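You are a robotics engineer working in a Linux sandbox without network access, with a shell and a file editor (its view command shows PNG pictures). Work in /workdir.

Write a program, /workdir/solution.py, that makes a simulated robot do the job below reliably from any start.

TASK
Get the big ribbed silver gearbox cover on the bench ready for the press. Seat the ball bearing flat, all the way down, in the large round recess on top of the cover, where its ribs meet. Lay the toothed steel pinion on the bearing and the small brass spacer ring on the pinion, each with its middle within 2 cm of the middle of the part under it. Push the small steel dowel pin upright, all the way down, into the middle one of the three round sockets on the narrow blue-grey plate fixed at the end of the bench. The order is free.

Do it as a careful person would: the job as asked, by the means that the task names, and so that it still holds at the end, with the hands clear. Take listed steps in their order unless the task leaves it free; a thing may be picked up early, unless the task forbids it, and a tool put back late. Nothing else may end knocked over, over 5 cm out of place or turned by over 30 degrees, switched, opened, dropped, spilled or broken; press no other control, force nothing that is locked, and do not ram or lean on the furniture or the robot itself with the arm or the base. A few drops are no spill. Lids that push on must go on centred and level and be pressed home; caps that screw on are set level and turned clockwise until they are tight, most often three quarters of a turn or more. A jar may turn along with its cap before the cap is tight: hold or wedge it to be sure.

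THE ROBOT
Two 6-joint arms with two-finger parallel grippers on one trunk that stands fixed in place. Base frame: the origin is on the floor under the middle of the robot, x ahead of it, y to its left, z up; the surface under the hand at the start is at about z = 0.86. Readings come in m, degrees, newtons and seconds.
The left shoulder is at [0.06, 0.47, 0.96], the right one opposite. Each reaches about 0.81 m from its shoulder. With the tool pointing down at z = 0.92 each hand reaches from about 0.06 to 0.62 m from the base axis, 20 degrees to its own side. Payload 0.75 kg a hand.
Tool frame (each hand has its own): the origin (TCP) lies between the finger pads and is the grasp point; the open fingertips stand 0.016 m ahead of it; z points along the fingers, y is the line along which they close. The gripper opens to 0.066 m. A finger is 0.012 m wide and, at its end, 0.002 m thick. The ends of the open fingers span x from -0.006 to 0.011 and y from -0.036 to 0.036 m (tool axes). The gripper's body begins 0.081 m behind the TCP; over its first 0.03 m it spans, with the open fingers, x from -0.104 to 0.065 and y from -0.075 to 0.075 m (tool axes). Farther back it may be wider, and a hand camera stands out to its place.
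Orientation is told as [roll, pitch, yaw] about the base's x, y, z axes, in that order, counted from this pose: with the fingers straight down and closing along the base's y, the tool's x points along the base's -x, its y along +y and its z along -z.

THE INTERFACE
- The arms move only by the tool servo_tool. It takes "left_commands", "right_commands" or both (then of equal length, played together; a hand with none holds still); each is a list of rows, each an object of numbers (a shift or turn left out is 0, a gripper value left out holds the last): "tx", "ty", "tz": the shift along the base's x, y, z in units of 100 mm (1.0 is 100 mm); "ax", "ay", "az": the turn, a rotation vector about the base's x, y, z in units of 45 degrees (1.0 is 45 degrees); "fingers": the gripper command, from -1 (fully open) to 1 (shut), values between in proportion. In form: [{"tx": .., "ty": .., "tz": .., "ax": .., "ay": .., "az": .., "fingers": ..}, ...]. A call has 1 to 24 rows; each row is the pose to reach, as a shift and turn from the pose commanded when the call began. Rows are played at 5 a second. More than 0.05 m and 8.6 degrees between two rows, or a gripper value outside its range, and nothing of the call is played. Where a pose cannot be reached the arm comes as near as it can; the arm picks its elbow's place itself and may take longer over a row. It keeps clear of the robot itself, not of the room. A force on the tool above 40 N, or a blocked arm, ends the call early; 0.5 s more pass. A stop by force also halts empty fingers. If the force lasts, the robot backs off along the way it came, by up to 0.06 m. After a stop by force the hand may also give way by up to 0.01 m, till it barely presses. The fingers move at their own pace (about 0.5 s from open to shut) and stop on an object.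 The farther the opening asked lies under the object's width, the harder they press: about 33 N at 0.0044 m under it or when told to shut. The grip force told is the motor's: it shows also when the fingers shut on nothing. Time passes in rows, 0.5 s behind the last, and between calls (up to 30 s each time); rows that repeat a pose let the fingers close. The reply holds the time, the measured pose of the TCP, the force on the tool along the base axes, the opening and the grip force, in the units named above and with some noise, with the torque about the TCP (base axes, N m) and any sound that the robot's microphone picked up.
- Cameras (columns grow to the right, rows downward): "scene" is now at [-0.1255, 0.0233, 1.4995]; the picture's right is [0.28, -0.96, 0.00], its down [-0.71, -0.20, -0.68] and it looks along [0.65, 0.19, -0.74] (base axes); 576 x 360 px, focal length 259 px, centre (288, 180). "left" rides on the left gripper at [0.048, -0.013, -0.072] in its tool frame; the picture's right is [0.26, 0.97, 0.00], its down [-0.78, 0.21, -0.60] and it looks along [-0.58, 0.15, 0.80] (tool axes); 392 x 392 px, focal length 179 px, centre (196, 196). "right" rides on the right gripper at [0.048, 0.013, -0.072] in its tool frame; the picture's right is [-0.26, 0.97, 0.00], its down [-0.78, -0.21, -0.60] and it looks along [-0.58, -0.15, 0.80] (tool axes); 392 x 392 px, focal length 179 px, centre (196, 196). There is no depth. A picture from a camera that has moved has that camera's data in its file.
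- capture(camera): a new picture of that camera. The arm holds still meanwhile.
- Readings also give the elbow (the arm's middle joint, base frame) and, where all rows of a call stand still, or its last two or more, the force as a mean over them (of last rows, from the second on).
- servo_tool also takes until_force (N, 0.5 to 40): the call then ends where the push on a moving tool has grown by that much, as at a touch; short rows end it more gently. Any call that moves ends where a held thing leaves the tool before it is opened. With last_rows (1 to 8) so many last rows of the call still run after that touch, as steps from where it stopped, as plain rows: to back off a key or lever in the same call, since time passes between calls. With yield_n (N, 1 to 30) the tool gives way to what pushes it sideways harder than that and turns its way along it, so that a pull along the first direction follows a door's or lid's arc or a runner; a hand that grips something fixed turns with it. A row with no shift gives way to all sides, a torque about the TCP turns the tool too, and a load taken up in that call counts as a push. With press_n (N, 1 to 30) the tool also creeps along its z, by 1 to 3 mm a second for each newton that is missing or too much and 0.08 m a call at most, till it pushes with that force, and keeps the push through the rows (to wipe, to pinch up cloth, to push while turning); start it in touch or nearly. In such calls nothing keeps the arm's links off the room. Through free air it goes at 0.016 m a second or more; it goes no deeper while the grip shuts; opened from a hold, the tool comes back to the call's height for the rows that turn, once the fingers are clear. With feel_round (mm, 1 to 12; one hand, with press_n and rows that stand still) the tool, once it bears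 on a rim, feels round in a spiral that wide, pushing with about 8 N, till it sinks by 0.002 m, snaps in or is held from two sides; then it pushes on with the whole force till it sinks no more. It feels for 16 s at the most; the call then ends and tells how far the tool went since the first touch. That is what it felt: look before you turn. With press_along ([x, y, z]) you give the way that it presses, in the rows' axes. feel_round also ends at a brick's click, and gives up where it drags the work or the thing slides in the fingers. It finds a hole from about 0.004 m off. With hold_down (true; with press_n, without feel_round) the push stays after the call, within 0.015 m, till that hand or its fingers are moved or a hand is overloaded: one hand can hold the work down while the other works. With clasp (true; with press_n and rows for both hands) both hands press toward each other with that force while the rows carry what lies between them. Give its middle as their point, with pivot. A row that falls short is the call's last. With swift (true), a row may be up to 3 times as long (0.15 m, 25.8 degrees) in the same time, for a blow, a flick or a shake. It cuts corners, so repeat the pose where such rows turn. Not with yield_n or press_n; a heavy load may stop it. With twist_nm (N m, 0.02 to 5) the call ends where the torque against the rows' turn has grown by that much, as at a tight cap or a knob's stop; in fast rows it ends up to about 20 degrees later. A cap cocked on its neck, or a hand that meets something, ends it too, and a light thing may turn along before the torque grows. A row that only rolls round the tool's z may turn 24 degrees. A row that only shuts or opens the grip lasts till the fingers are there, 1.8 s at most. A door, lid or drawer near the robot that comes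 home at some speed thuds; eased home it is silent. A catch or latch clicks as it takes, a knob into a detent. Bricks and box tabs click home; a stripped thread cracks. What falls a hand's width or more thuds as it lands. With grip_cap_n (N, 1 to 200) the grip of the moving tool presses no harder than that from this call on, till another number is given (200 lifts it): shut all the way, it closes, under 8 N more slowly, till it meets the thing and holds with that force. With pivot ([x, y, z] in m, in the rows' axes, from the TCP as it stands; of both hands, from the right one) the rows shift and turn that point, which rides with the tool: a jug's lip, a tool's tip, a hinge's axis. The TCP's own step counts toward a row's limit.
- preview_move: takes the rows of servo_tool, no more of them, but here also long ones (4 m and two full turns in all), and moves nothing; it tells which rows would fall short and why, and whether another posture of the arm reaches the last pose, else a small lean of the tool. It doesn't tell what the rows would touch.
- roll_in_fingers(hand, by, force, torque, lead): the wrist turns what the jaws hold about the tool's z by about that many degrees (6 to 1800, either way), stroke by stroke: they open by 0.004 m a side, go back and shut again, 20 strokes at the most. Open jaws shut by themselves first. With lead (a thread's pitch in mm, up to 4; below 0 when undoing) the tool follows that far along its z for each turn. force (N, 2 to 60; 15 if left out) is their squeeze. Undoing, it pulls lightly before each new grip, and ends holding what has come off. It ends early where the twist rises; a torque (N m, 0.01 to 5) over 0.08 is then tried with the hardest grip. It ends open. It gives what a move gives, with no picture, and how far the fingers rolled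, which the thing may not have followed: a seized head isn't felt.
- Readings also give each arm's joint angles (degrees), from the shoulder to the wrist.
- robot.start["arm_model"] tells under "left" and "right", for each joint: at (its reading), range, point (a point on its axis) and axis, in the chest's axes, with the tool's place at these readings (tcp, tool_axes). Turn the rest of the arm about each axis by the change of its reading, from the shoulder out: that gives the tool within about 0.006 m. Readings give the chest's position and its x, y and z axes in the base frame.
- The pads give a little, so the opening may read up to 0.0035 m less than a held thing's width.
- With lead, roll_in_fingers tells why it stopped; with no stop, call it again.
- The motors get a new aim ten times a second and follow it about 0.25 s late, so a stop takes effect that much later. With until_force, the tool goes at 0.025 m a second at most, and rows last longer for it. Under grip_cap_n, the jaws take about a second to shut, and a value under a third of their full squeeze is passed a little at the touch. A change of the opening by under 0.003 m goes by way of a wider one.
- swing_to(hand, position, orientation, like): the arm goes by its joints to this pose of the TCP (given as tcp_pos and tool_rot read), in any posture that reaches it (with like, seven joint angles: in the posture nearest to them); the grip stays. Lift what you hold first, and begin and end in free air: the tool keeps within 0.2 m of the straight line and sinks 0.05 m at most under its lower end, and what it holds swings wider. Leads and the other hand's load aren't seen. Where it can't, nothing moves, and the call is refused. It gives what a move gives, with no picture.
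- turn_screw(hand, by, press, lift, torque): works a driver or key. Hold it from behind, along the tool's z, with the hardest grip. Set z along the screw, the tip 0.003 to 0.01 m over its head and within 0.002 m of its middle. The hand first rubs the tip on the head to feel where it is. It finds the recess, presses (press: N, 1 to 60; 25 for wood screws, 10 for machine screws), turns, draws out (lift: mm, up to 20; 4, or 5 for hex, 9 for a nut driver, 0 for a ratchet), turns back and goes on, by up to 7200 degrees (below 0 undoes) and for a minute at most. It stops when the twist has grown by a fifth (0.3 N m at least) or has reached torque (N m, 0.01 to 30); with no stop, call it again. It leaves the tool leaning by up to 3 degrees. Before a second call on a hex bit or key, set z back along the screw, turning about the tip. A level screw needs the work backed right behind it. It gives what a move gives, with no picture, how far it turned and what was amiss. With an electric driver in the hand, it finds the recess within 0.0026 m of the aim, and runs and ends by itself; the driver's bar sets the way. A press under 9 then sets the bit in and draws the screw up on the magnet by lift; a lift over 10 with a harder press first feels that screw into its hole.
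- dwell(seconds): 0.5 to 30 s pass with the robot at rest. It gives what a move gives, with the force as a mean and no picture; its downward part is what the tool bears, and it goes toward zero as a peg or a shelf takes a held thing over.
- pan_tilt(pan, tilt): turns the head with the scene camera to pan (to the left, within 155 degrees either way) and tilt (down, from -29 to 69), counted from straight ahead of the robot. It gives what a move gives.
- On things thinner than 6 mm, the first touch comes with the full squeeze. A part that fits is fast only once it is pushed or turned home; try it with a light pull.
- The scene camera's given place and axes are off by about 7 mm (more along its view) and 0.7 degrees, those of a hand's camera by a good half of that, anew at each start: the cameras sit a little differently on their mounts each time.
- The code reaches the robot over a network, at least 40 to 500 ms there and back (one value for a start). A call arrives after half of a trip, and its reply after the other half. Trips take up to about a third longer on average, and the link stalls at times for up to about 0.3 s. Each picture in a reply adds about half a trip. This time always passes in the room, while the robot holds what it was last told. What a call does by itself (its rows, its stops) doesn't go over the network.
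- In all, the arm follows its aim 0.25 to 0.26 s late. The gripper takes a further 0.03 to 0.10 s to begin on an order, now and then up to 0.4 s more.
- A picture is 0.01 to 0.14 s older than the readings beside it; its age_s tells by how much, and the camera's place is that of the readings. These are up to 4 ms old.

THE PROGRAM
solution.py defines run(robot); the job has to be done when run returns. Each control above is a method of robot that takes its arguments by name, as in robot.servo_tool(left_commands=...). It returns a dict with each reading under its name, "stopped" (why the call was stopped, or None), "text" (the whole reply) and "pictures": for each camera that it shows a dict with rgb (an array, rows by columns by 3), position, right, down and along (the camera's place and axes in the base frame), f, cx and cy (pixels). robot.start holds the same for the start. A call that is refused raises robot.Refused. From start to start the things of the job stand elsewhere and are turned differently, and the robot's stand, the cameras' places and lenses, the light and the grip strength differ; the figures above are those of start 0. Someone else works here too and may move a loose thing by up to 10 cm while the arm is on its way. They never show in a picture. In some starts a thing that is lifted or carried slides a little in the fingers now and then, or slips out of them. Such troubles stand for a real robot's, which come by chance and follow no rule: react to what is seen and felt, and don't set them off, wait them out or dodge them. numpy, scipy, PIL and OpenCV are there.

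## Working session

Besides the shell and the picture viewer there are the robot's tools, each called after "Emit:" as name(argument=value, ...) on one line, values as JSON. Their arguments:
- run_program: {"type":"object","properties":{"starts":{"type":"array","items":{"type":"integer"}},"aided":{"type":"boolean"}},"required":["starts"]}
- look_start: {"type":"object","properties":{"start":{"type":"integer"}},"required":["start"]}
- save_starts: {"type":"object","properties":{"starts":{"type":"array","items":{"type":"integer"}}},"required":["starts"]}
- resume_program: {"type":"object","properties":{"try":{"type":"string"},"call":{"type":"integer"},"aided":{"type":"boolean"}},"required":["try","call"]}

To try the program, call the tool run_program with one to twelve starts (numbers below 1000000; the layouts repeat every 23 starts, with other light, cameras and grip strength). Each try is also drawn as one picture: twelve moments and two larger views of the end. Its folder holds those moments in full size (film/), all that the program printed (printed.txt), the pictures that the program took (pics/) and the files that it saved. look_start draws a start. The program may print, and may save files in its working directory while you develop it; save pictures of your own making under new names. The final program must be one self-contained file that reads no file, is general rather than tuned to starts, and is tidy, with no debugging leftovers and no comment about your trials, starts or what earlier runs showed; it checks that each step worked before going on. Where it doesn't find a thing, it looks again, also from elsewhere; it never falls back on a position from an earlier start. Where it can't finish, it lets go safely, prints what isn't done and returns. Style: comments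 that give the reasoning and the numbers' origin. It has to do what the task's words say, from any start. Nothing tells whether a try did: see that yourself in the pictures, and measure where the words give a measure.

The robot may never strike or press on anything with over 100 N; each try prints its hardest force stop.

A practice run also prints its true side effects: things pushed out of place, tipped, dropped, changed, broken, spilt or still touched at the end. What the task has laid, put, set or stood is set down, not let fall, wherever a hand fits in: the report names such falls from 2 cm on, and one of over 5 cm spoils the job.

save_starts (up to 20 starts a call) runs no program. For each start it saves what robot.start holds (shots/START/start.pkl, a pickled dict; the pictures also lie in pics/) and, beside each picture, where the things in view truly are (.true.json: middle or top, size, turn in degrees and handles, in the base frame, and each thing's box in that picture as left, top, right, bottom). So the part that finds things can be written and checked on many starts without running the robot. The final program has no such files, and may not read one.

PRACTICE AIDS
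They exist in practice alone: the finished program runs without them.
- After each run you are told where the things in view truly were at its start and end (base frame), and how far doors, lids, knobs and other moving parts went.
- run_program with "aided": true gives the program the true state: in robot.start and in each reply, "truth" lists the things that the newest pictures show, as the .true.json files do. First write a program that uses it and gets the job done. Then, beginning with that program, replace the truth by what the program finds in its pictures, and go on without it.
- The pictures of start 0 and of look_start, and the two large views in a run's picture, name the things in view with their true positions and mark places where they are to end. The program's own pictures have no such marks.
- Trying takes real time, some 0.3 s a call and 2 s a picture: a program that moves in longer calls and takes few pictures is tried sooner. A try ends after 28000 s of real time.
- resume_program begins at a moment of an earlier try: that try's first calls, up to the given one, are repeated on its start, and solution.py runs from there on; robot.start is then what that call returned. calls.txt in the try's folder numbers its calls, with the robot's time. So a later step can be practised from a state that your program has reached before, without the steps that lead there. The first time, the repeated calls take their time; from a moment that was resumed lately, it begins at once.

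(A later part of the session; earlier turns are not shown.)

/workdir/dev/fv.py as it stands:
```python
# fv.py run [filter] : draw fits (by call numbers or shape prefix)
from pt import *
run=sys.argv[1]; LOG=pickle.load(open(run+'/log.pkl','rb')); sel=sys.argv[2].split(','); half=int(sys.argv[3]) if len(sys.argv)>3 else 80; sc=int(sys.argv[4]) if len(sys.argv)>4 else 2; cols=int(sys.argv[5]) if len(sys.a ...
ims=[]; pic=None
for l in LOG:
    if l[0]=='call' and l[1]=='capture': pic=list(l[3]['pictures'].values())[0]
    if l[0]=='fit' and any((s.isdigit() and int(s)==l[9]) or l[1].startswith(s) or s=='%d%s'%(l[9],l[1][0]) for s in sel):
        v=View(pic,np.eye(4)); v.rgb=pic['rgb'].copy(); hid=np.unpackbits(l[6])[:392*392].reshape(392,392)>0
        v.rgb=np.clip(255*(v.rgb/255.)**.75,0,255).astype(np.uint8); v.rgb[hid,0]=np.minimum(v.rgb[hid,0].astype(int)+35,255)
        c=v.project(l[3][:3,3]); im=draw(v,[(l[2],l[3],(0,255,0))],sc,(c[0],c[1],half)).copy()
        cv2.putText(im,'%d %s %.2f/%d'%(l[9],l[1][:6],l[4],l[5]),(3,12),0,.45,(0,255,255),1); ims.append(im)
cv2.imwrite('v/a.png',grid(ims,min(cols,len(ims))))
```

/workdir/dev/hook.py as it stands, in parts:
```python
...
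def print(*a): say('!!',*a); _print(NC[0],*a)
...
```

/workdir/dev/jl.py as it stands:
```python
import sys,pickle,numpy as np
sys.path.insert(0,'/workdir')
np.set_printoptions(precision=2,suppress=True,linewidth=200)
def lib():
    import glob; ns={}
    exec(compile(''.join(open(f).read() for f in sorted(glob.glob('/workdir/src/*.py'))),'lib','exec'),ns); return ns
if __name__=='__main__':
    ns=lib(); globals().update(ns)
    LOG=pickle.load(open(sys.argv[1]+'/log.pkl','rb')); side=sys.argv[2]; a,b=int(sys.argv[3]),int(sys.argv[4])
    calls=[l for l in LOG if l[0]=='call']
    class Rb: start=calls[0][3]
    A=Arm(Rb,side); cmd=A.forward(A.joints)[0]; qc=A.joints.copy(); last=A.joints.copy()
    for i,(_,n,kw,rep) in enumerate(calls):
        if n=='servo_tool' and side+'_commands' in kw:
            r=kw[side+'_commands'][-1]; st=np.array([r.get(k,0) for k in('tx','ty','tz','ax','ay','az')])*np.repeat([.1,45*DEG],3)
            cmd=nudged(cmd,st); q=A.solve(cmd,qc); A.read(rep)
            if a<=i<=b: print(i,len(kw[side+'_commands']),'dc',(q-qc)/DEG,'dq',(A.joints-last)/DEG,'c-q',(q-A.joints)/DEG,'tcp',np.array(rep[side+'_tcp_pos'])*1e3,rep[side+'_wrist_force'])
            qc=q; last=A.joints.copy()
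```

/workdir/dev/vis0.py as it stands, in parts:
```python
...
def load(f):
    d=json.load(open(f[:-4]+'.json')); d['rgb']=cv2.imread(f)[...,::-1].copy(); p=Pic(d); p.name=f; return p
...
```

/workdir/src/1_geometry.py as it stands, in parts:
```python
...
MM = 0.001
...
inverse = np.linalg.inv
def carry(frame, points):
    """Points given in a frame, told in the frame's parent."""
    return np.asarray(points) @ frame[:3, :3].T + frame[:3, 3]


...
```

```bash
cd /workdir; grep -n "anchor right" runs/021_start*/trace.txt | head; awk '/anchor right/{f=1} f' runs/021_start0/trace.txt | head -120 | cut -c1-200
```

```text
runs/021_start0/trace.txt:148:204 anchor right [ 0.  -0.4  0.6  1.2  1.3  1.1] sd [1.5 1.1 1.8 0.6 0.8 1. ]
runs/021_start3/trace.txt:110:156 anchor right [ 0.  -0.2  0.4 -1.8  1.2  2.2] sd [1.5 1.1 1.9 0.6 0.9 1.1]
runs/021_start3/trace.txt:500:875 anchor right [ 0.  -0.2  0.4 -2.4  1.2  3.4] sd [2.1 0.5 0.9 0.5 0.5 0.8]
runs/021_start3/trace.txt:515:911 anchor right [ 0.  -0.2  0.5 -2.4  1.3  3.3] sd [2.1 0.5 0.9 0.4 0.5 0.7]
runs/021_start3/trace.txt:530:947 anchor right [ 0.  -0.2  0.5 -2.4  1.4  3.3] sd [2.1 0.5 0.9 0.4 0.5 0.6]
runs/021_start3/trace.txt:545:983 anchor right [ 0.  -0.3  0.5 -2.4  1.4  3.2] sd [2.1 0.5 0.9 0.4 0.5 0.6]
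runs/021_start3/trace.txt:560:1019 anchor right [ 0.  -0.3  0.5 -2.4  1.4  3.3] sd [2.1 0.6 0.9 0.4 0.5 0.6]
runs/021_start3/trace.txt:575:1055 anchor right [ 0.  -0.3  0.5 -2.5  1.4  3.3] sd [2.1 0.6 0.9 0.3 0.5 0.5]
runs/021_start7/trace.txt:131:180 anchor right [ 0.  -0.8  0.7  2.3  0.3 -4.3] sd [1.5 1.2 1.8 0.5 0.7 0.9]
204 anchor right [ 0.  -0.4  0.6  1.2  1.3  1.1] sd [1.5 1.1 1.8 0.6 0.8 1. ]
206    fit dowel pin 0.64/58 [437.  -57.8 866. ] 0.0 x[57.3  1.2 -0. ] d [-6.6 -4.2 -0.  -0.   0.   1.2] T[0.445, -0.06, 0.866]/90
206 grasp dowel pin 0 room 26
210    fit dowel pin 0.88/79 [437.6 -58.5 865.9] 0.0 x[57.3  0.6 -0. ] d [ 0.6 -0.7 -0.1 -0.   0.  -0.6] T[0.445, -0.06, 0.866]/90
211    trim 1 left [ 0.1 -0.1 -1.6  0.1  0.2  0.2]
212    sink 27.6 -> 18.7 [-8.0, -14.7, 9.8]
214    fit dowel pin 0.56/50 [433.6 -58.  868. ] 0.0 x[57.3 -0.1 -0. ] d [-4.   0.5 -0.   0.   0.  -0.7] T[0.445, -0.06, 0.866]/90
215    grip w 10.4 tip [424.  -58.9 865.2]
217    fit dowel pin 0.89/32 [438.  -58.6 898.5] 1.5 x[57.3  0.7 -1.5] d [ 2.3  0.1 -1.6 -0.   1.5 -0. ] T[0.447, -0.06, 0.898]/90
222    fit dowel pin 0.96/51 [ 620.  -143.1  927.9] 89.3 x[ -0.7  -0.4 -57.3] d [ 1.6  0.4 -1.9  0.2 -1.2  0. ] T[0.626, -0.148, 0.925]/1
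222    fit socket plate 0.82/173 [ 623.9 -145.9  868.8] 0.2 d [ 2.2 -0.3  0.8 -0.1 -0.1 -0. ] T[0.63, -0.15, 0.868]/None
222      rel [-4.1  2.6 34.1] [0.8 0.3] w 10.4 F [-4.2, -3.2, -3.1]
226    trim 4 left [-0.1 -0.   0.1  0.2 -0.4  1.3]
227    fit dowel pin 0.86/43 [ 622.3 -144.8  922.5] 84.7 x[ -5.1  -1.2 -57.1] d [-0.8 -0.3 -0.8 -0.8  3.5  0. ] T[0.632, -0.149, 0.919]/1
227    fit socket plate 0.81/173 [ 623.1 -146.   868.2] 0.0 d [ 0.   0.1  0.2 -0.   0.   0.1] T[0.63, -0.15, 0.868]/None
227      rel [-3.1  0.7 29.5] [5.1 1.1] w 10.4 F [-3.1, -1.7, -2.5]
235    trim 8 left [ 0.5 -0.1 -0.9 -0.  -1.1  0.3]
236    fit dowel pin 0.70/38 [ 629.9 -142.3  922.5] 101.2 x[ 10.7   2.9 -56.2] d [ 4.7  1.2 -1.   2.  -8.3 -0.1] T[0.634, -0.148, 0.92]/3
236    fit socket plate 0.79/174 [ 623.4 -146.2  868.2] 0.3 d [ 0.2 -0.3  0.2 -0.3 -0.2 -0.1] T[0.63, -0.15, 0.868]/None
236      rel [11.2  5.1 29.8] [-10.6  -3.1] w 10.4 F [-4.8, -4.5, -1.5]
244    trim 8 left [-0.6 -1.1 -1.6  0.5  0.3  3.4]
245    fit dowel pin 0.89/48 [ 620.8 -143.4  923. ] 82.9 x[ -6.8  -1.9 -56.9] d [ 1.4  0.2 -1.8  0.2 -1.2  0. ] T[0.629, -0.148, 0.921]/8
245    fit socket plate 0.84/178 [ 622.1 -145.4  867.7] 0.1 d [-0.1  0.8 -0.3  0.1  0.1 -0.1] T[0.63, -0.15, 0.868]/None
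245      rel [-4.4  1.2 30.5] [6.8 1.9] w 10.4 F [5.2, 4.2, 1.7]
253    trim 8 left [ 0.1 -0.9  0.2  1.   0.1  0.4]
254    fit dowel pin 0.87/45 [ 623.  -142.4  921.5] 89.6 x[ -0.2  -1.  -57.3] d [ 1.5  0.3 -1.7  0.2 -0.9  0. ] T[0.632, -0.147, 0.919]/1
254    fit socket plate 0.82/174 [ 622.1 -146.1  868.4] 0.0 d [-0.1 -0.5  0.4 -0.   0.   0.1] T[0.63, -0.15, 0.868]/None
254      rel [ 0.8  3.3 28.1] [0.2 1. ] w 10.4 F [2.8, 4.1, -0.9]
262    trim 8 left [-1.3  0.9  0.4  1.9 -0.5  0.8]
263    fit dowel pin 0.90/47 [ 621.5 -145.3  923.5] 82.5 x[ -6.9  -3.2 -56.8] d [-2.  -0.6  0.3 -1.2  5.6 -0.2] T[0.633, -0.149, 0.92]/2
263    fit socket plate 0.83/175 [ 622.2 -146.2  868. ] 0.1 d [ 0.1 -0.2 -0.  -0.1 -0.   0. ] T[0.63, -0.15, 0.868]/None
263      rel [-3.7 -0.5 30.7] [6.9 3.2] w 10.4 F [1.0, -0.3, -1.0]
267    trim 4 left [ 0.1 -0.  -1.   1.2 -0.4 -0.2]
268    sink 15.0 -> 2.2 [-9.8, -7.9, 10.5]
269    fit dowel pin 0.70/38 [ 632.1 -141.7  920.2] 104.5 x[ 14.2   2.2 -55.5] d [ 5.   1.3 -0.3  2.3 -9.   0.2] T[0.637, -0.147, 0.917]/6
269    fit socket plate 0.77/168 [ 621.9 -146.2  867.8] 0.1 d [-0.2 -0.  -0.2 -0.1  0.  -0. ] T[0.63, -0.15, 0.868]/None
269      rel [16.4  5.4 28.2] [-14.2  -2.3] w 10.4 F [-9.8, -7.9, 10.5]
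277    trim 8 left [ 1.2  0.4  1.8 -0.9  1.9 -0.1]
278    fit dowel pin 0.91/48 [ 617.8 -145.7  921.9] 84.1 x[ -5.8  -1.1 -57. ] d [ 1.4  0.3 -1.9  0.3 -1.2 -0. ] T[0.626, -0.15, 0.92]/7
278    fit socket plate 0.86/192 [ 622.2 -145.6  868.3] 0.2 d [ 0.2  0.5  0.3  0.2 -0.   0. ] T[0.63, -0.15, 0.868]/None
278      rel [-6.9 -0.6 28.7] [5.8 1.3] w 10.4 F [12.9, 8.7, 1.5]
286    trim 8 left [ 0.1 -0.3 -0.8 -0.1 -0.5 -1.2]
287    fit dowel pin 0.75/39 [ 622.6 -144.4  925.8] 87.6 x[ -2.4  -0.4 -57.2] d [ 0.6  0.1 -1.3 -0.2  0.7  0. ] T[0.632, -0.148, 0.923]/1
287    fit socket plate 0.83/179 [ 622.  -146.3  868.1] 0.0 d [ 0.  -0.2  0.1  0.  -0.  -0. ] T[0.63, -0.15, 0.868]/None
287      rel [-0.5  1.7 32.7] [2.4 0.4] w 10.4 F [1.7, 0.4, -2.8]
295    trim 8 left [ 0.7 -1.  -1.2  1.  -2.5 -1.4]
296    fit dowel pin 0.65/33 [ 625.8 -142.4  925.8] 92.8 x[  2.8   0.5 -57.2] d [ 2.8  0.8 -1.4  1.3 -4.5  0. ] T[0.633, -0.147, 0.923]/1
296    fit socket plate 0.82/179 [ 622.  -146.4  867.8] 0.0 d [-0.  -0.1 -0.2 -0.   0.   0.1] T[0.63, -0.15, 0.868]/None
296      rel [ 5.   4.2 33. ] [-2.8 -0.5] w 10.4 F [-0.7, 0.8, -1.5]
302    trim 6 left [ 0.   0.1  0.2 -1.1  1.   0.8]
303    fit dowel pin 0.87/45 [ 620.3 -145.9  924.4] 85.5 x[ -4.5  -0.2 -57.1] d [ 0.3  0.  -1.2 -0.3  1.1  0. ] T[0.63, -0.15, 0.922]/3
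303    fit socket plate 0.84/183 [ 621.9 -146.3  868. ] 0.0 d [-0.1  0.   0.   0.   0.  -0. ] T[0.63, -0.15, 0.868]/None
303      rel [-3.6  0.4 31.5] [4.5 0.3] w 10.4 F [2.7, 1.7, -0.4]
307    trim 4 left [ 0.   0.  -0.5  0.8 -0.3 -1.5]
308    fit dowel pin 0.68/34 [ 621.7 -144.6  925.1] 86.4 x[ -3.3  -1.6 -57.2] d [-1.1 -0.4 -0.7 -1.1  4.1 -0.1] T[0.633, -0.148, 0.922]/2
308    fit socket plate 0.82/173 [ 621.9 -146.5  867.7] 0.1 d [ 0.  -0.  -0.3 -0.1  0.   0. ] T[0.63, -0.15, 0.868]/None
308      rel [-1.7  1.2 32.5] [3.2 1.5] w 10.4 F [0.3, 0.0, -1.8]
316    trim 8 left [-0.2 -0.5 -1.5  2.  -2.8 -1.7]
317    sink 15.5 -> 5.9 [-6.6, -4.1, 7.7]
318    fit dowel pin 0.69/37 [ 630.3 -140.9  919.6] 98.1 x[  8.1   1.  -56.7] d [ 4.   1.1 -1.2  2.  -7.   0.1] T[0.636, -0.146, 0.917]/2
318    fit socket plate 0.81/174 [ 622.2 -146.2  868. ] 0.1 d [ 0.1  0.1  0.  -0.1 -0.  -0. ] T[0.63, -0.15, 0.868]/None
318      rel [11.6  5.7 26.8] [-8.1 -1. ] w 10.4 F [-6.6, -4.1, 7.7]
326    trim 8 left [-1.1  1.3 -2.6 -1.   1.6  3. ]
327    fit dowel pin 0.87/46 [ 620.9 -146.5  927.7] 83.4 x[ -6.6  -0.6 -56.9] d [ 0.1 -0.  -0.8 -0.1  1.1  0. ] T[0.63, -0.15, 0.924]/5
327    fit socket plate 0.84/179 [ 622.  -146.1  868.2] 0.1 d [-0.   0.   0.2  0.   0.1  0. ] T[0.63, -0.15, 0.868]/None
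327      rel [-4.  -0.6 34.7] [6.6 0.7] w 10.4 F [3.1, 2.3, -0.9]
332    trim 5 left [ 0.3  0.4 -1.3  1.2 -0.  -0.7]
333    fit dowel pin 0.83/44 [ 625.9 -143.2  924.5] 91.7 x[  1.9  -0.8 -57.3] d [ 1.9  0.4 -1.8  0.2 -0.8  0. ] T[0.634, -0.148, 0.922]/2
333    fit socket plate 0.83/178 [ 622.  -146.1  868.1] 0.1 d [-0.1  0.1  0.1 -0.  -0.1  0. ] T[0.63, -0.15, 0.868]/None
333      rel [ 4.8  2.5 31.4] [-1.9  0.8] w 10.4 F [-3.7, -2.0, -4.8]
339    trim 6 left [ 0.3 -0.1 -0.5 -0.3  0.1  1.3]
340    fit dowel pin 0.70/37 [ 626.9 -143.3  924.6] 96.1 x[  5.8   1.6 -57. ] d [ 4.8  1.1 -2.1  1.5 -6.5 -0.1] T[0.633, -0.148, 0.923]/0
340    fit socket plate 0.80/174 [ 621.9 -146.4  868.1] 0.1 d [ 0.1 -0.2  0.1 -0.  -0.1 -0. ] T[0.63, -0.15, 0.868]/None
340      rel [ 7.6  3.9 31.6] [-5.8 -1.6] w 10.4 F [-1.6, -0.7, -1.3]
348    trim 8 left [ 0.6  0.4 -1.2 -1.7  2.6 -1.9]
349    fit dowel pin 0.91/49 [ 620.7 -145.4  925.2] 89.1 x[ -1.1   0.7 -57.3] d [ 3.   0.9 -2.3  0.7 -2.7 -0.1] T[0.629, -0.15, 0.924]/3
349    fit socket plate 0.85/179 [ 621.6 -146.2  867.9] 0.1 d [-0.2  0.2 -0.1  0.   0.   0. ] T[0.63, -0.15, 0.868]/None
349      rel [-1.4  1.1 32.4] [ 1.1 -0.7] w 10.4 F [-6.0, -3.4, -3.8]
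357    trim 8 left [-0.2  0.2 -0.2  0.1 -0.5 -2.6]
358    fit dowel pin 0.79/42 [ 621.1 -145.3  925.9] 83.2 x[ -6.5  -1.9 -56.9] d [-0.2 -0.2 -0.6 -1.   3.5  0. ] T[0.632, -0.149, 0.923]/3
358    fit socket plate 0.85/176 [ 621.6 -146.4  867.9] 0.0 d [ 0.  -0.1 -0.1  0.   0.  -0.1] T[0.63, -0.15, 0.868]/None
358      rel [-3.4  0.2 33.2] [6.5 1.9] w 10.4 F [2.7, 1.0, -2.6]
366    trim 8 left [ 0.3 -0.3 -0.3 -0.9 -1.  -2.7]
367    sink 14.3 -> 4.3 [-10.9, -7.2, 7.3]
368    fit dowel pin 0.72/39 [ 622.  -145.2  921.2] 83.5 x[ -6.5  -1.1 -56.9] d [-3.  -1.1  0.7 -2.6  9.   0.1] T[0.636, -0.147, 0.917]/3
368    fit socket plate 0.82/165 [ 621.9 -146.3  867.7] 0.1 d [ 0.2  0.1 -0.3 -0.   0.   0.1] T[0.63, -0.15, 0.868]/None
368      rel [-2.7  0.6 28.6] [6.5 1.1] w 10.4 F [-10.9, -7.2, 7.3]
376    trim 8 left [-0.9 -0.2 -1.9  1.5 -1.7 -4.6]
377    fit dowel pin 0.93/51 [ 629.1 -141.7  924.4] 98.6 x[  8.4   1.9 -56.6] d [ 2.2  0.8 -1.   0.5 -1.2  0. ] T[0.638, -0.146, 0.922]/8
377    fit socket plate 0.83/167 [ 621.6 -146.2  868.2] 0.1 d [-0.4  0.   0.2 -0.1 -0.1  0. ] T[0.63, -0.15, 0.868]/None
377      rel [11.2  5.2 31.5] [-8.3 -2. ] w 10.4 F [-1.1, -2.3, -1.2]
385    trim 8 left [ 1.4 -0.8  0.3 -1.1  1.  -2.6]
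386    fit dowel pin 0.85/46 [ 618.8 -144.3  924. ] 89.4 x[ -0.7   0.4 -57.3] d [ 1.4  0.4 -1.6 -0.2  0.6  0. ] T[0.629, -0.148, 0.921]/1
386    fit socket plate 0.84/174 [ 621.4 -146.2  868.4] 0.1 d [ 0.2 -0.2  0.4  0.1 -0.1 -0.1] T[0.63, -0.15, 0.868]/None
386      rel [-2.9  2.1 30.6] [ 0.8 -0.4] w 10.4 F [-4.5, -3.5, -3.0]
390    trim 4 left [-0.2  0.3  0.2  0.3 -0.2 -2.5]
391    fit dowel pin 0.79/42 [ 624.5 -143.9  923.2] 96.3 x[  6.1   1.5 -56.9] d [ 4.5  1.3 -2.2  1.7 -5.7  0. ] T[0.631, -0.148, 0.922]/1
391    fit socket plate 0.83/173 [ 621.3 -146.3  867.8] 0.0 d [-0.   0.1 -0.2  0.  -0.  -0. ] T[0.63, -0.15, 0.868]/None
391      rel [ 5.9  3.1 30.6] [-6.1 -1.5] w 10.4 F [8.9, 6.8, -1.6]
396    trim 5 left [ 0.1  0.  -0.  -0.5  1.4 -0.9]
397    fit dowel pin 0.93/51 [ 618.6 -145.7  924.9] 86.7 x[ -3.2  -0.6 -57.2] d [ 2.1  0.6 -1.8  0.3 -1.1 -0. ] T[0.627, -0.15, 0.923]/4
397    fit socket plate 0.82/174 [ 621.6 -146.4  868.1] 0.1 d [0.3 0.  0.1 0.1 0.  0. ] T[0.63, -0.15, 0.868]/None
397      rel [-4.4  0.4 31.9] [3.2 0.7] w 10.4 F [-2.6, -3.8, -1.8]
405    trim 8 left [ 0.1 -0.7  0.2 -0.2 -2.7  0.6]
406    fit dowel pin 0.87/47 [ 622.5 -144.4  923.6] 86.7 x[ -3.4   0.  -57.2] d [ 1.8  0.4 -1.8  0.1 -0.4 -0. ] T[0.631, -0.148, 0.922]/3
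406    fit socket plate 0.83/176 [ 621.6 -146.6  867.7] 0.0 d [ 0.1 -0.1 -0.3  0.  -0.  -0. ] T[0.63, -0.15, 0.868]/None
406      rel [-0.7  2.2 31. ] [ 3.4 -0. ] w 10.4 F [3.1, 3.6, -1.1]
410    trim 4 left [ 0.1 -0.  -1.3  0.1 -0.2 -1. ]
411    sink 15.3 -> 6.4 [-7.8, -5.0, 9.1]
412    fit dowel pin 0.81/44 [ 625.1 -142.8  918.2] 95.6 x[  5.5   1.2 -57. ] d [ 4.7  1.3 -2.4  1.7 -6.1  0. ] T[0.631, -0.147, 0.917]/0
412    fit socket plate 0.83/179 [ 621.6 -146.5  867.8] 0.1 d [-0.   0.2 -0.2 -0.   0.1  0. ] T[0.63, -0.15, 0.868]/None
412      rel [ 5.9  4.2 25.6] [-5.5 -1.2] w 10.4 F [-7.8, -5.0, 9.1]
418    trim 6 left [ 0.2  0.1  1.1  0.7  1.5 -0.5]
419    fit dowel pin 0.95/52 [ 619.7 -144.7  923.1] 86.0 x[ -3.6  -2.1 -57.1] d [ 2.   0.4 -1.7  0.3 -0.9  0. ] T[0.628, -0.149, 0.92]/5
419    fit socket plate 0.87/187 [ 621.8 -146.3  868.3] 0.1 d [0.  0.1 0.3 0.1 0.  0. ] T[0.63, -0.15, 0.868]/None
419      rel [-3.7  0.7 29.9] [3.6 2.1] w 10.4 F [1.2, 2.1, -2.1]
427    trim 8 left [-0.8 -0.4 -2.2  1.2 -2.7  1. ]
428    fit dowel pin 0.85/47 [ 625.1 -143.8  925.2] 86.7 x[ -3.1  -1.3 -57.2] d [ 1.9  0.4 -1.8  0.1 -0.4  0. ] T[0.634, -0.147, 0.923]/3
428    fit socket plate 0.84/183 [ 622.  -146.6  867.9] 0.1 d [ 0.2 -0.2 -0.1  0.   0.1 -0. ] T[0.63, -0.15, 0.868]/None
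428      rel [ 1.8  2.2 32.4] [3.1 1.3] w 10.4 F [2.4, 2.8, 0.0]
```

```bash
cd /workdir/dev; cat pt.py; cd ..; python3 dev/fv.py runs/021_start0 214d,217d,222d,227d,236d,245d 60 4 3
```

```text
from jl import *
globals().update(lib())
import json,glob,time
def loadv(f,fingers=True):
    d=json.load(open(f[:-4]+'.json')); d['rgb']=cv2.imread(f)[...,::-1].copy(); v=View(d,camera_pose(d)); v.rgb=d['rgb']; return v
def draw(view,items,sc=3,crop=None):
    im=cv2.resize(view.rgb[...,::-1],None,fx=sc,fy=sc,interpolation=cv2.INTER_CUBIC)
    for edges,frame,col in items:
        for p in view.project(carry(frame,edges[:,:3])): 
            if np.abs(p).max()<3000: cv2.circle(im,(int((p[0]+.5)*sc),int((p[1]+.5)*sc)),1,col,-1)
    if crop is not None:
        c=np.clip(crop[:2],crop[2],np.array(view.hidden.shape[::-1])-crop[2]).astype(int); h=crop[2]; im=im[(c[1]-h)*sc:(c[1]+h)*sc,(c[0]-h)*sc:(c[0]+h)*sc]
    return im
def grid(ims,cols):
    while len(ims)%cols: ims=ims+[np.zeros_like(ims[0])]
    return np.vstack([np.hstack(ims[i:i+cols]) for i in range(0,len(ims),cols)])
```

View /workdir/v/a.png

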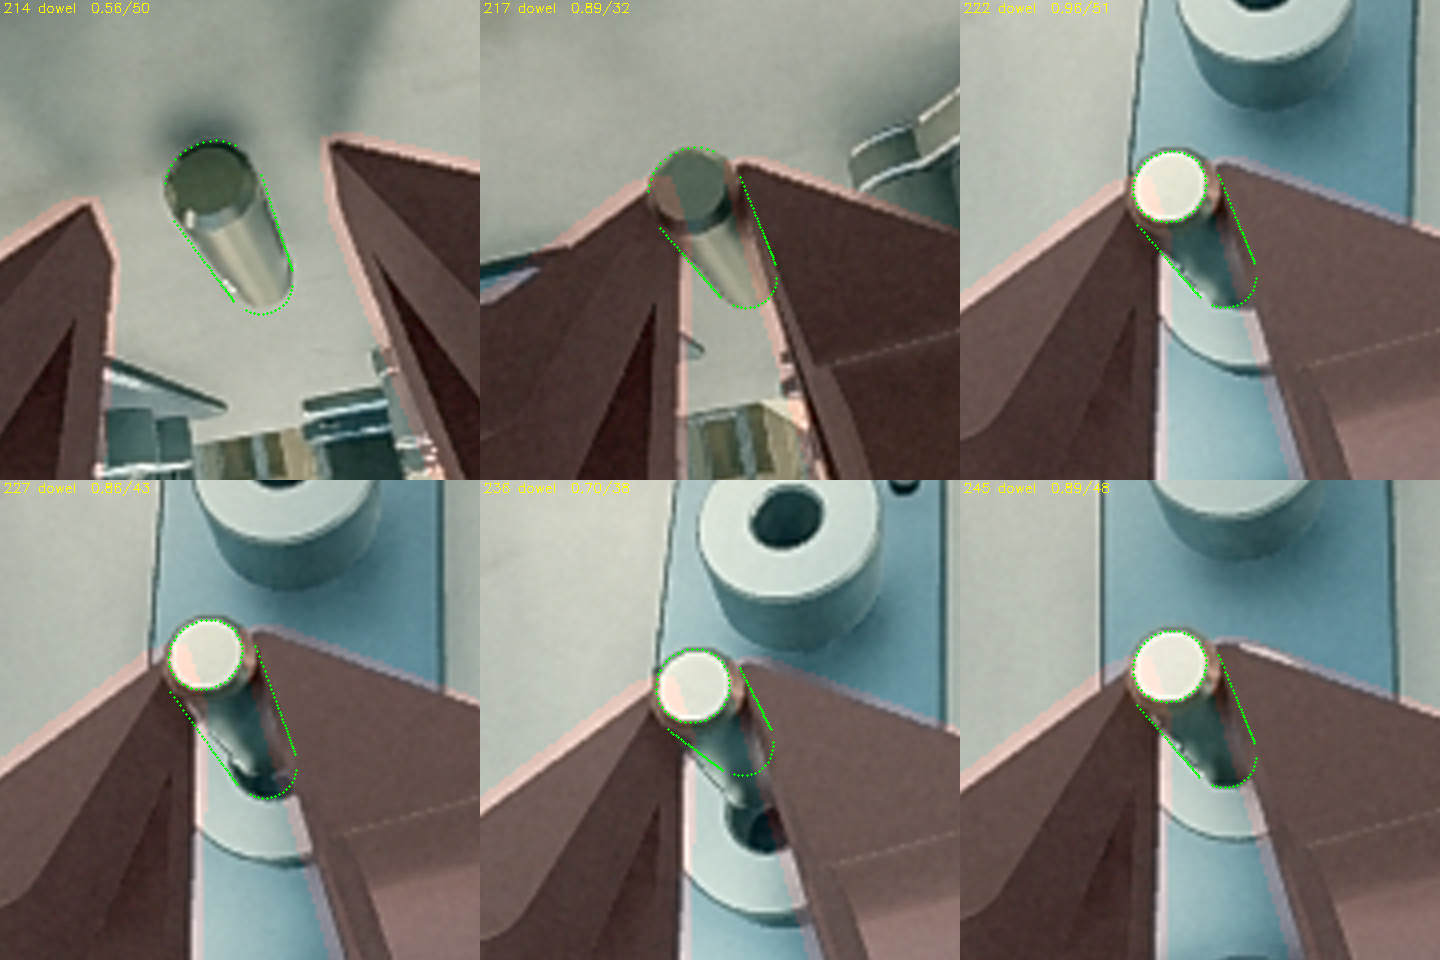

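```bash
cd /workdir
cat > dev/hp.py <<'E'
from pt import *
# true pin centre in the camera frame from truth + plate fit
def pins(run):
    LOG=pickle.load(open(run+'/log.pkl','rb')); T={}; pic=None; pf=None; out=[]
    for l in LOG:
        if l[0]=='call':
            for t in l[3].get('truth') or []: T[t['name']]=t
            if l[1]=='capture': pic=list(l[3]['pictures'].values())[0]; pf=None; now={t['name'] for t in l[3].get('truth') or []}
        elif l[1]=='dowel pin': pf=l
        elif l[1]=='socket plate' and pf is not None and 'dowel pin' in now:
            p=T['dowel pin']; s=T['middle dowel socket']
            if p['tilt']>20: continue
            rel=np.array(p['centre'])-np.array(s.get('centre',s.get('top')))
            cam=l[7]; true=carry(inverse(cam),(cam@l[3])[:3,3]+rel)
            out.append((l[9],true,pf,p['tilt'],pic,rel))
    return out
if __name__=='__main__':
  for run in sys.argv[1:]:
    o=pins(run); print(run,len(o))
    if not o: continue
    for k in range(0,len(o),max(1,len(o)//5)):
        part=o[k:k+max(1,len(o)//5)]
        true=np.mean([x[1] for x in part],0)/MM
        geo=(inverse(part[0][2][7])@part[0][2][8]); good=[x for x in part if x[2][4]>.88]
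        fit=np.median([x[2][3][:3,3] for x in good],0)/MM if good else None
        print('  ',part[0][0],'true',true,'sd',np.std([x[1] for x in part],0)/MM,'geo',geo[:3,3]/MM,'fit',fit)
E
python3 dev/hp.py runs/021_start0 runs/021_start3 runs/021_start7; python3 - <<'E'
import json;print(json.load(open('/workdir/shots/0/pics/000_scene.true.json')))
E
```

```text
runs/021_start0 55
   222 true [  4.12  -9.35 112.5 ] sd [0.39 0.32 0.34] geo [  3.02  -8.15 108.55] fit [  3.14  -9.4  110.53]
   308 true [  3.9   -9.67 112.71] sd [0.36 0.48 0.27] geo [  3.02  -8.15 108.55] fit [  2.93 -10.38 110.86]
   397 true [  3.77  -9.85 112.76] sd [0.3  0.27 0.26] geo [  3.02  -8.15 108.55] fit [  3.06  -9.84 110.61]
   477 true [  3.61 -10.99 113.82] sd [0.32 0.75 0.66] geo [  3.02  -8.15 108.55] fit [  2.85 -10.91 110.84]
   562 true [  3.95 -11.72 115.3 ] sd [0.29 0.27 0.78] geo [  3.02  -8.15 108.55] fit [  3.12 -10.24 111.25]
runs/021_start3 90
   174 true [  4.24 -11.94 115.36] sd [0.3  0.27 0.3 ] geo [  3.55 -11.38 111.71] fit [  3.5  -13.22 113.86]
   304 true [  4.28 -12.1  115.28] sd [0.31 0.26 0.28] geo [  3.55 -11.38 111.71] fit [  3.78 -12.16 114.04]
   439 true [  4.15 -12.18 115.51] sd [0.28 0.3  0.29] geo [  3.55 -11.38 111.71] fit [  3.63 -12.12 113.67]
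   582 true [  3.94 -12.97 115.76] sd [0.38 0.91 0.36] geo [  3.55 -11.38 111.71] fit [  3.67 -11.97 113.33]
   721 true [  3.71 -13.57 116.08] sd [0.29 0.28 0.33] geo [  3.55 -11.38 111.71] fit [  3.41 -13.36 113.73]
runs/021_start7 7
   198 true [  2.75 -10.24 107.82] sd [0. 0. 0.] geo [  2.18  -9.07 103.82] fit None
   207 true [  2.9   -9.6  108.29] sd [0. 0. 0.] geo [  2.18  -9.07 103.82] fit None
   216 true [  2.59 -10.24 108.22] sd [0. 0. 0.] geo [  2.18  -9.07 103.82] fit None
   225 true [  2.52 -10.25 108.38] sd [0. 0. 0.] geo [  2.18  -9.07 103.82] fit None
   228 true [  2.89 -10.25 108.09] sd [0. 0. 0.] geo [  2.18  -9.07 103.82] fit None
   237 true [  2.77 -10.11 108.42] sd [0. 0. 0.] geo [  2.18  -9.07 103.82] fit None
   248 true [  2.31 -11.48 108.49] sd [0. 0. 0.] geo [  2.18  -9.07 103.82] fit None
{'time_s': 0.0, 'things': [{'name': 'ball bearing', 'centre': [0.365, 0.076, 0.868], 'size': [0.072, 0.072, 0.017], 'yaw': -93.0, 'tilt': 0, 'foot_top_z': [0.86, 0.877], 'box': [305, 195, 329, 217]}, {'name': 'cover bearing seat', 'top': [0.57, 0.22, 0.911], 'size': [0.073, 0.073], 'yaw': -44.0}, {'name': 'steel pinion', 'centre': [0.34, 0.35, 0.871], 'size': [0.072, 0.072, 0.022], 'yaw': 103.0, 'tilt': 0, 'foot_top_z': [0.86, 0.882], 'box': [219, 181, 243, 202]}, {'name': 'twelve millimetre brass spacer', 'centre': [0.277, -0.049, 0.866], 'size': [0.038, 0.038, 0.012], 'yaw': 42.0, 'tilt': 0, 'foot_top_z': [0.86, 0.872], 'box': [348, 235, 362, 249]}, {'name': 'dowel pin', 'centre': [0.445, -0.06, 0.866], 'size': [0.012, 0.012, 0.05], 'yaw': -90.0, 'tilt': 90, 'foot_top_z': [0.86, 0.872], 'box': [362, 190, 367, 204]}, {'name': 'middle dowel socket', 'top': [0.63, -0.15, 0.868], 'size': [0.014, 0.014], 'yaw': -90.0}, {'name': 'gearbox cover', 'centre': [0.575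, 0.171, 0.895], 'size': [0.415, 0.307, 0.07], 'yaw': -90.0, 'tilt': 0, 'foot_top_z': [0.86, 0.93], 'box': [248, 122, 361, 194]}, {'name': 'upper bench drawer', 'centre': [0.439, 0.147, 0.713], 'handles': [[0.23, 0.145, 0.75]], 'moves': 'slides', 'axis': [-1.0, 0.0, 0.0], 'now': 0.0, 'shut_open': [0.0, 0.38], 'box': [200, 217, 384, 284]}, {'name': 'sponge', 'centre': [0.45, 0.55, 0.876], 'corners': [[0.48, 0.505, 0.863], [0.48, 0.595, 0.863], [0.42, 0.595, 0.863], [0.42, 0.505, 0.889]], 'top_z': 0.892, 'box': [177, 145, 210, 167]}]}
```

```bash
cd /workdir; sed -n 110,150p runs/021_start3/trace.txt | cut -c1-200; echo; sed -n 131,177p runs/021_start7/trace.txt | cut -c1-200
```

```text
156 anchor right [ 0.  -0.2  0.4 -1.8  1.2  2.2] sd [1.5 1.1 1.9 0.6 0.9 1.1]
158    fit dowel pin 0.84/76 [444.  -16.7 866. ] 0.0 x[57.3  0.2 -0. ] d [-5.2  0.8 -0.  -0.   0.   0.2] T[0.445, -0.01, 0.866]/90
158 grasp dowel pin 0 room 49
162    fit dowel pin 0.78/70 [444.8 -17.1 865.9] 0.0 x[57.3 -0.5 -0. ] d [ 0.8 -0.5 -0.   0.   0.  -0.7] T[0.445, -0.01, 0.866]/90
163    trim 1 left [-0.4 -0.8 -1.5 -0.2  0.1 -0.3]
164    sink 27.5 -> 19.1 [-6.4, -9.6, 8.9]
166    fit dowel pin 0.68/61 [441.8 -16.8 867.5] 0.0 x[57.3 -0.9 -0. ] d [-3.   0.3 -0.1  0.   0.  -0.5] T[0.445, -0.01, 0.866]/90
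167    grip w 10.6 tip [430.3 -19.2 865. ]
169    fit dowel pin 0.87/33 [445.1 -18.4 895.8] 1.6 x[57.3 -0.7 -1.6] d [ 2.4  0.1 -1.4  0.   1.2 -0. ] T[0.446, -0.012, 0.896]/90
174    fit dowel pin 0.90/47 [ 631.  -109.4  930.6] 91.3 x[  1.3   0.2 -57.3] d [ 1.9  0.6 -1.8  0.7 -2.5  0. ] T[0.63, -0.1, 0.928]/1
174    fit socket plate 0.90/189 [ 630.3 -110.3  868.6] 0.3 d [ 2.3 -2.8  0.6 -0.3  0.  -0.5] T[0.63, -0.1, 0.868]/None
174      rel [ 1.3  0.9 37. ] [-1.3 -0.4] w 10.6 F [11.6, 8.4, -0.3]
178    trim 4 left [ 0.2 -0.3 -1.5 -1.   0.2  1.7]
179    fit dowel pin 0.76/39 [ 632.  -111.4  923.4] 91.1 x[  0.9   1.1 -57.3] d [ 2.   0.6 -1.8  0.8 -3.  -0. ] T[0.631, -0.102, 0.921]/2
179    fit socket plate 0.88/183 [ 630.5 -109.9  868.2] 0.2 d [-0.   0.1  0.2 -0.2 -0.  -0. ] T[0.63, -0.1, 0.868]/None
179      rel [ 1.9 -1.1 30.2] [-0.8 -1.2] w 10.6 F [-5.9, -5.9, -1.3]
185    trim 6 left [ 0.1 -0.3  1.3 -0.3  0.4  0.6]
186    fit dowel pin 0.84/43 [ 632.4 -110.3  920.8] 91.9 x[  1.8   0.7 -57.3] d [ 2.4  0.7 -1.7  1.2 -4.2 -0. ] T[0.631, -0.102, 0.919]/2
186    fit socket plate 0.85/176 [ 630.4 -109.4  868.2] 0.1 d [-0.1  0.3  0.2 -0.1  0.   0. ] T[0.63, -0.1, 0.868]/None
186      rel [ 2.7 -0.7 27.6] [-1.8 -0.8] w 10.6 F [3.9, 4.5, -1.3]
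187    trim 1 left [-0.1 -0.   1.2 -0.5  1.2 -0.1]
188    fit dowel pin 0.75/38 [ 632.6 -110.7  920.7] 92.0 x[  1.9   0.4 -57.3] d [ 2.7  0.8 -1.9  1.4 -4.6  0. ] T[0.63, -0.102, 0.919]/3
188    fit socket plate 0.89/183 [ 630.7 -109.3  868.2] 0.1 d [ 0.1 -0.3  0.2 -0.1 -0.  -0. ] T[0.63, -0.1, 0.868]/None
188      rel [ 2.7 -1.2 27.5] [-1.9 -0.4] w 10.6 F [8.9, 6.9, -0.3]
189    trim 1 left [ 0.2 -0.1  0.  -0.5  1.4 -0.5]
190    fit dowel pin 0.80/41 [ 631.  -111.2  921. ] 90.5 x[  0.5   0.1 -57.3] d [ 2.5  0.8 -2.2  1.1 -3.7 -0. ] T[0.629, -0.103, 0.92]/3
190    fit socket plate 0.88/179 [ 630.7 -109.4  868.1] 0.1 d [ 0.  -0.1  0.1 -0.1  0.   0. ] T[0.63, -0.1, 0.868]/None
190      rel [ 0.5 -1.8 27.9] [-0.5 -0.1] w 10.6 F [-3.9, -2.5, -3.8]
191    trim 1 left [ 0.3  0.2 -1.6 -0.4  0.2 -0.6]
192    fit dowel pin 0.86/44 [ 632.3 -110.7  923.6] 90.7 x[  0.6   0.4 -57.3] d [ 2.4  0.8 -1.9  1.2 -3.9 -0. ] T[0.63, -0.102, 0.922]/3
192    fit socket plate 0.89/181 [ 630.9 -109.1  867.9] 0.1 d [ 0.2  0.2 -0.1 -0.   0.1  0. ] T[0.63, -0.1, 0.868]/None
192      rel [ 1.6 -1.4 30.7] [-0.6 -0.4] w 10.6 F [-8.0, -5.3, -4.3]
200    trim 8 left [-0.4  0.1 -0.6  0.4  0.6 -2.4]
201    sink 14.6 -> 3.8 [2.3, 3.3, 10.5]
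202    fit dowel pin 0.74/37 [ 633.9 -109.2  918.4] 91.5 x[  1.6  -0.2 -57.3] d [ 2.7  0.9 -1.9  1.5 -4.4  0. ] T[0.631, -0.101, 0.917]/3
202    fit socket plate 0.85/171 [ 631.  -108.8  867.9] 0.0 d [-0.1  0.2 -0.1 -0.   0.  -0. ] T[0.63, -0.1, 0.868]/None
202      rel [ 3.6 -0.5 25.5] [-1.6  0.2] w 10.6 F [2.3, 3.3, 10.5]
210    trim 8 left [ 0.1 -0.1  0.6 -1.7  0.2 -0.5]
211    fit dowel pin 0.90/46 [ 632.2 -110.4  922.1] 90.2 x[ -0.2   1.6 -57.3] d [ 2.3  0.8 -1.7  1.2 -4.  -0.1] T[0.63, -0.102, 0.92]/4
211    fit socket plate 0.90/182 [ 630.9 -108.9  868.4] 0.0 d [-0.1 -0.1  0.4  0.  -0.   0. ] T[0.63, -0.1, 0.868]/None
211      rel [ 1.2 -0.9 28.7] [ 0.3 -1.6] w 10.6 F [3.6, 5.1, -0.5]

180 anchor right [ 0.  -0.8  0.7  2.3  0.3 -4.3] sd [1.5 1.2 1.8 0.5 0.7 0.9]
182    fit dowel pin 0.71/64 [ 387.  -108.1  866. ] 0.0 x[57.3  0.2 -0. ] d [-5.9 -3.  -0.  -0.   0.   0.2] T[0.395, -0.11, 0.866]/90
182 grasp dowel pin 0 room 26
186    fit dowel pin 0.91/82 [ 390.4 -107.5  866. ] 0.0 x[57.3  0.1  0. ] d [ 3.4  0.7  0.   0.  -0.  -0.1] T[0.395, -0.11, 0.866]/90
188    trim 2 left [ 0.5 -0.3 -1.7 -0.3  0.2 -0. ]
189    sink 27.6 -> 17.5 [-8.9, -14.3, 13.2]
191    fit dowel pin 0.78/70 [ 385.4 -107.1  869.3] 0.0 x[57.3 -0.5  0. ] d [-4.9  0.4 -0.1  0.   0.  -0.7] T[0.395, -0.11, 0.866]/90
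192    grip w 10.6 tip [ 376.7 -109.6  866.6]
194    fit dowel pin 0.95/36 [ 389.6 -108.6  903.7] 0.2 x[57.3  0.4 -0.2] d [ 3.   0.2 -1.5 -0.   0.2  0. ] T[0.397, -0.111, 0.902]/90
198    fit dowel pin 0.73/41 [ 569.1 -196.2  935.2] 86.4 x[ -3.5  -0.7 -57.2] d [-0.6 -0.3 -1.  -0.7  3.4 -0. ] T[0.579, -0.204, 0.931]/1
198    fit socket plate 0.89/186 [ 572.7 -191.7  869.5] 0.3 d [-0.2  3.4  1.5  0.1 -0.3  0.8] T[0.58, -0.2, 0.868]/None
198      rel [-5.  -4.8 40.8] [3.8 0.9] w 10.6 F [0.2, -1.0, -2.3]
206    trim 8 left [-0.3  0.1 -0.7  1.2 -2.   1.4]
207    fit dowel pin 0.86/49 [ 568.3 -192.8  922.6] 84.0 x[ -5.8  -1.9 -57. ] d [-2.7 -0.7  0.1 -1.3  7.2 -0.1] T[0.583, -0.199, 0.918]/2
207    fit socket plate 0.79/168 [ 569.6 -193.   868.3] 0.1 d [ 0.  -0.1  0.3  0.1 -0.1  0.1] T[0.58, -0.2, 0.868]/None
207      rel [-3.8 -0.6 29.5] [5.8 2. ] w 10.6 F [-0.1, 0.1, -2.0]
215    trim 8 left [ 0.3  0.1 -1.   0.1 -2.6  1.7]
216    fit dowel pin 0.88/49 [ 574.3 -191.9  919.3] 95.4 x[  5.3   1.3 -57. ] d [ 2.   0.3 -2.3  0.1 -0.7 -0. ] T[0.586, -0.199, 0.918]/5
216    fit socket plate 0.81/179 [ 568.7 -192.7  867.8] 0.1 d [-0.4  0.6 -0.2  0.1  0.1  0. ] T[0.58, -0.2, 0.868]/None
216      rel [ 7.9  1.4 26.6] [-5.3 -1.2] w 10.6 F [-1.0, 0.0, -2.2]
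224    trim 8 left [-0.5 -0.2 -0.1 -0.2  3.5  0.7]
225    fit dowel pin 0.84/46 [ 565.5 -193.   921.5] 89.6 x[ -0.2  -0.7 -57.3] d [-0.2 -0.2 -1.5 -0.6  3.1 -0. ] T[0.579, -0.199, 0.919]/3
225    fit socket plate 0.80/172 [ 569.  -193.2  867.9] 0.1 d [ 0.  -0.5 -0.1  0.1  0.   0. ] T[0.58, -0.2, 0.868]/None
225      rel [-3.7 -0.1 28.6] [0.2 0.7] w 10.6 F [-0.5, -0.1, -1.7]
227    trim 2 left [-0.1 -0.   1.2  1.3  0.8  0.5]
228    fit dowel pin 0.84/49 [ 566.6 -192.8  920.5] 87.3 x[ -2.4  -1.9 -57.2] d [-2.3 -0.7 -0.2 -1.2  6.4 -0.2] T[0.582, -0.199, 0.917]/4
228    fit socket plate 0.82/173 [ 569.2 -193.   867.8] 0.0 d [ 0.2  0.3 -0.2  0.  -0.   0.1] T[0.58, -0.2, 0.868]/None
228      rel [-3.6 -0.6 27.7] [2.4 1.9] w 10.6 F [1.6, 0.5, -1.6]
236    trim 8 left [ 0.1  0.8 -1.3  1.2 -1.4  1.3]
237    fit dowel pin 0.86/48 [ 573.5 -192.2  919.7] 95.6 x[  5.6   0.  -57. ] d [ 2.   0.3 -2.3  0.1 -0.5  0. ] T[0.585, -0.199, 0.918]/5
237    fit socket plate 0.79/172 [ 568.9 -193.2  867.9] 0.0 d [-0.2 -0.1 -0.1  0.  -0.  -0.1] T[0.58, -0.2, 0.868]/None
237      rel [ 7.   1.  26.9] [-5.6 -0. ] w 10.6 F [0.9, 0.0, -1.2]
245    trim 8 left [ 0.2  0.1  0.2 -0.   2.4 -2. ]
246    sink 13.8 -> 12.6 [1.8, 1.9, 3.9]
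247    sink 29.3 -> 12.9 [-4.1, -2.5, 11.3]
248    fit dowel pin 0.69/38 [ 566.5 -194.4  895.6] 89.3 x[ -0.3  -1.9 -57.3] d [ 0.6  0.  -1.6 -0.1  0.8 -0. ] T[0.58, -0.2, 0.893]/3
248    fit socket plate 0.83/171 [ 569.2 -193.5  868.2] 0.1 d [ 0.3 -0.3  0.2 -0.   0.1 -0.2] T[0.58, -0.2, 0.868]/None
248      rel [-2.9 -1.7  2.4] [0.3 1.9] w 10.6 F [-4.1, -2.5, 11.3]
253    fit pin's top 1.00/47 [ 569.8 -193.6  918.5] 0.0 d [ 0.1 -0.5  0.2 -0.  -0.   0. ] 
253    fit socket plate 0.96/323 [ 569.2 -193.4  867.7] 0.1 d [-0.4 -0.2 -0.3  0.1 -0.   0.2] T[0.58, -0.2, 0.868]/None
253 PLACED dowel pin [ 0.  0. 25.] 90.0 x[  0.    0.  -57.3] T[0.581, -0.2, 0.893]/0
257    fit cover 0.86/654 [523.6 173.8 911.2] 0.0 d [ 2.7  2.9  0.2  0.  -0.   0.8] T[0.52, 0.17, 0.911]/None
257 anchor left [ 0.   0.9 -1.3 -1.4  0.6 -2.6] sd [1.8 0.8 1.3 0.3 0.6 0.8]
258    fit ball bearing 0.98/328 [525.1 171.9 917. ] 12.4 d [  1.5  -1.7   5.9 -10.8  -6.1   0. ] T[0.52, 0.17, 0.927]/11
258    fit cover 0.97/581 [523.5 173.7 911.1] 0.0 d [-0.1 -0.   0.1  0.  -0.   0. ] T[0.52, 0.17, 0.911]/None
258 PLACED ball bearing no T[0.52, 0.17, 0.927]/11
259 !! not done: ball bearing, pinion, spacer ring
```

```bash
cd /workdir; python3 dev/fv.py runs/021_start0 236s,269s,245s 60 5 3
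```

```text
(no output)
```

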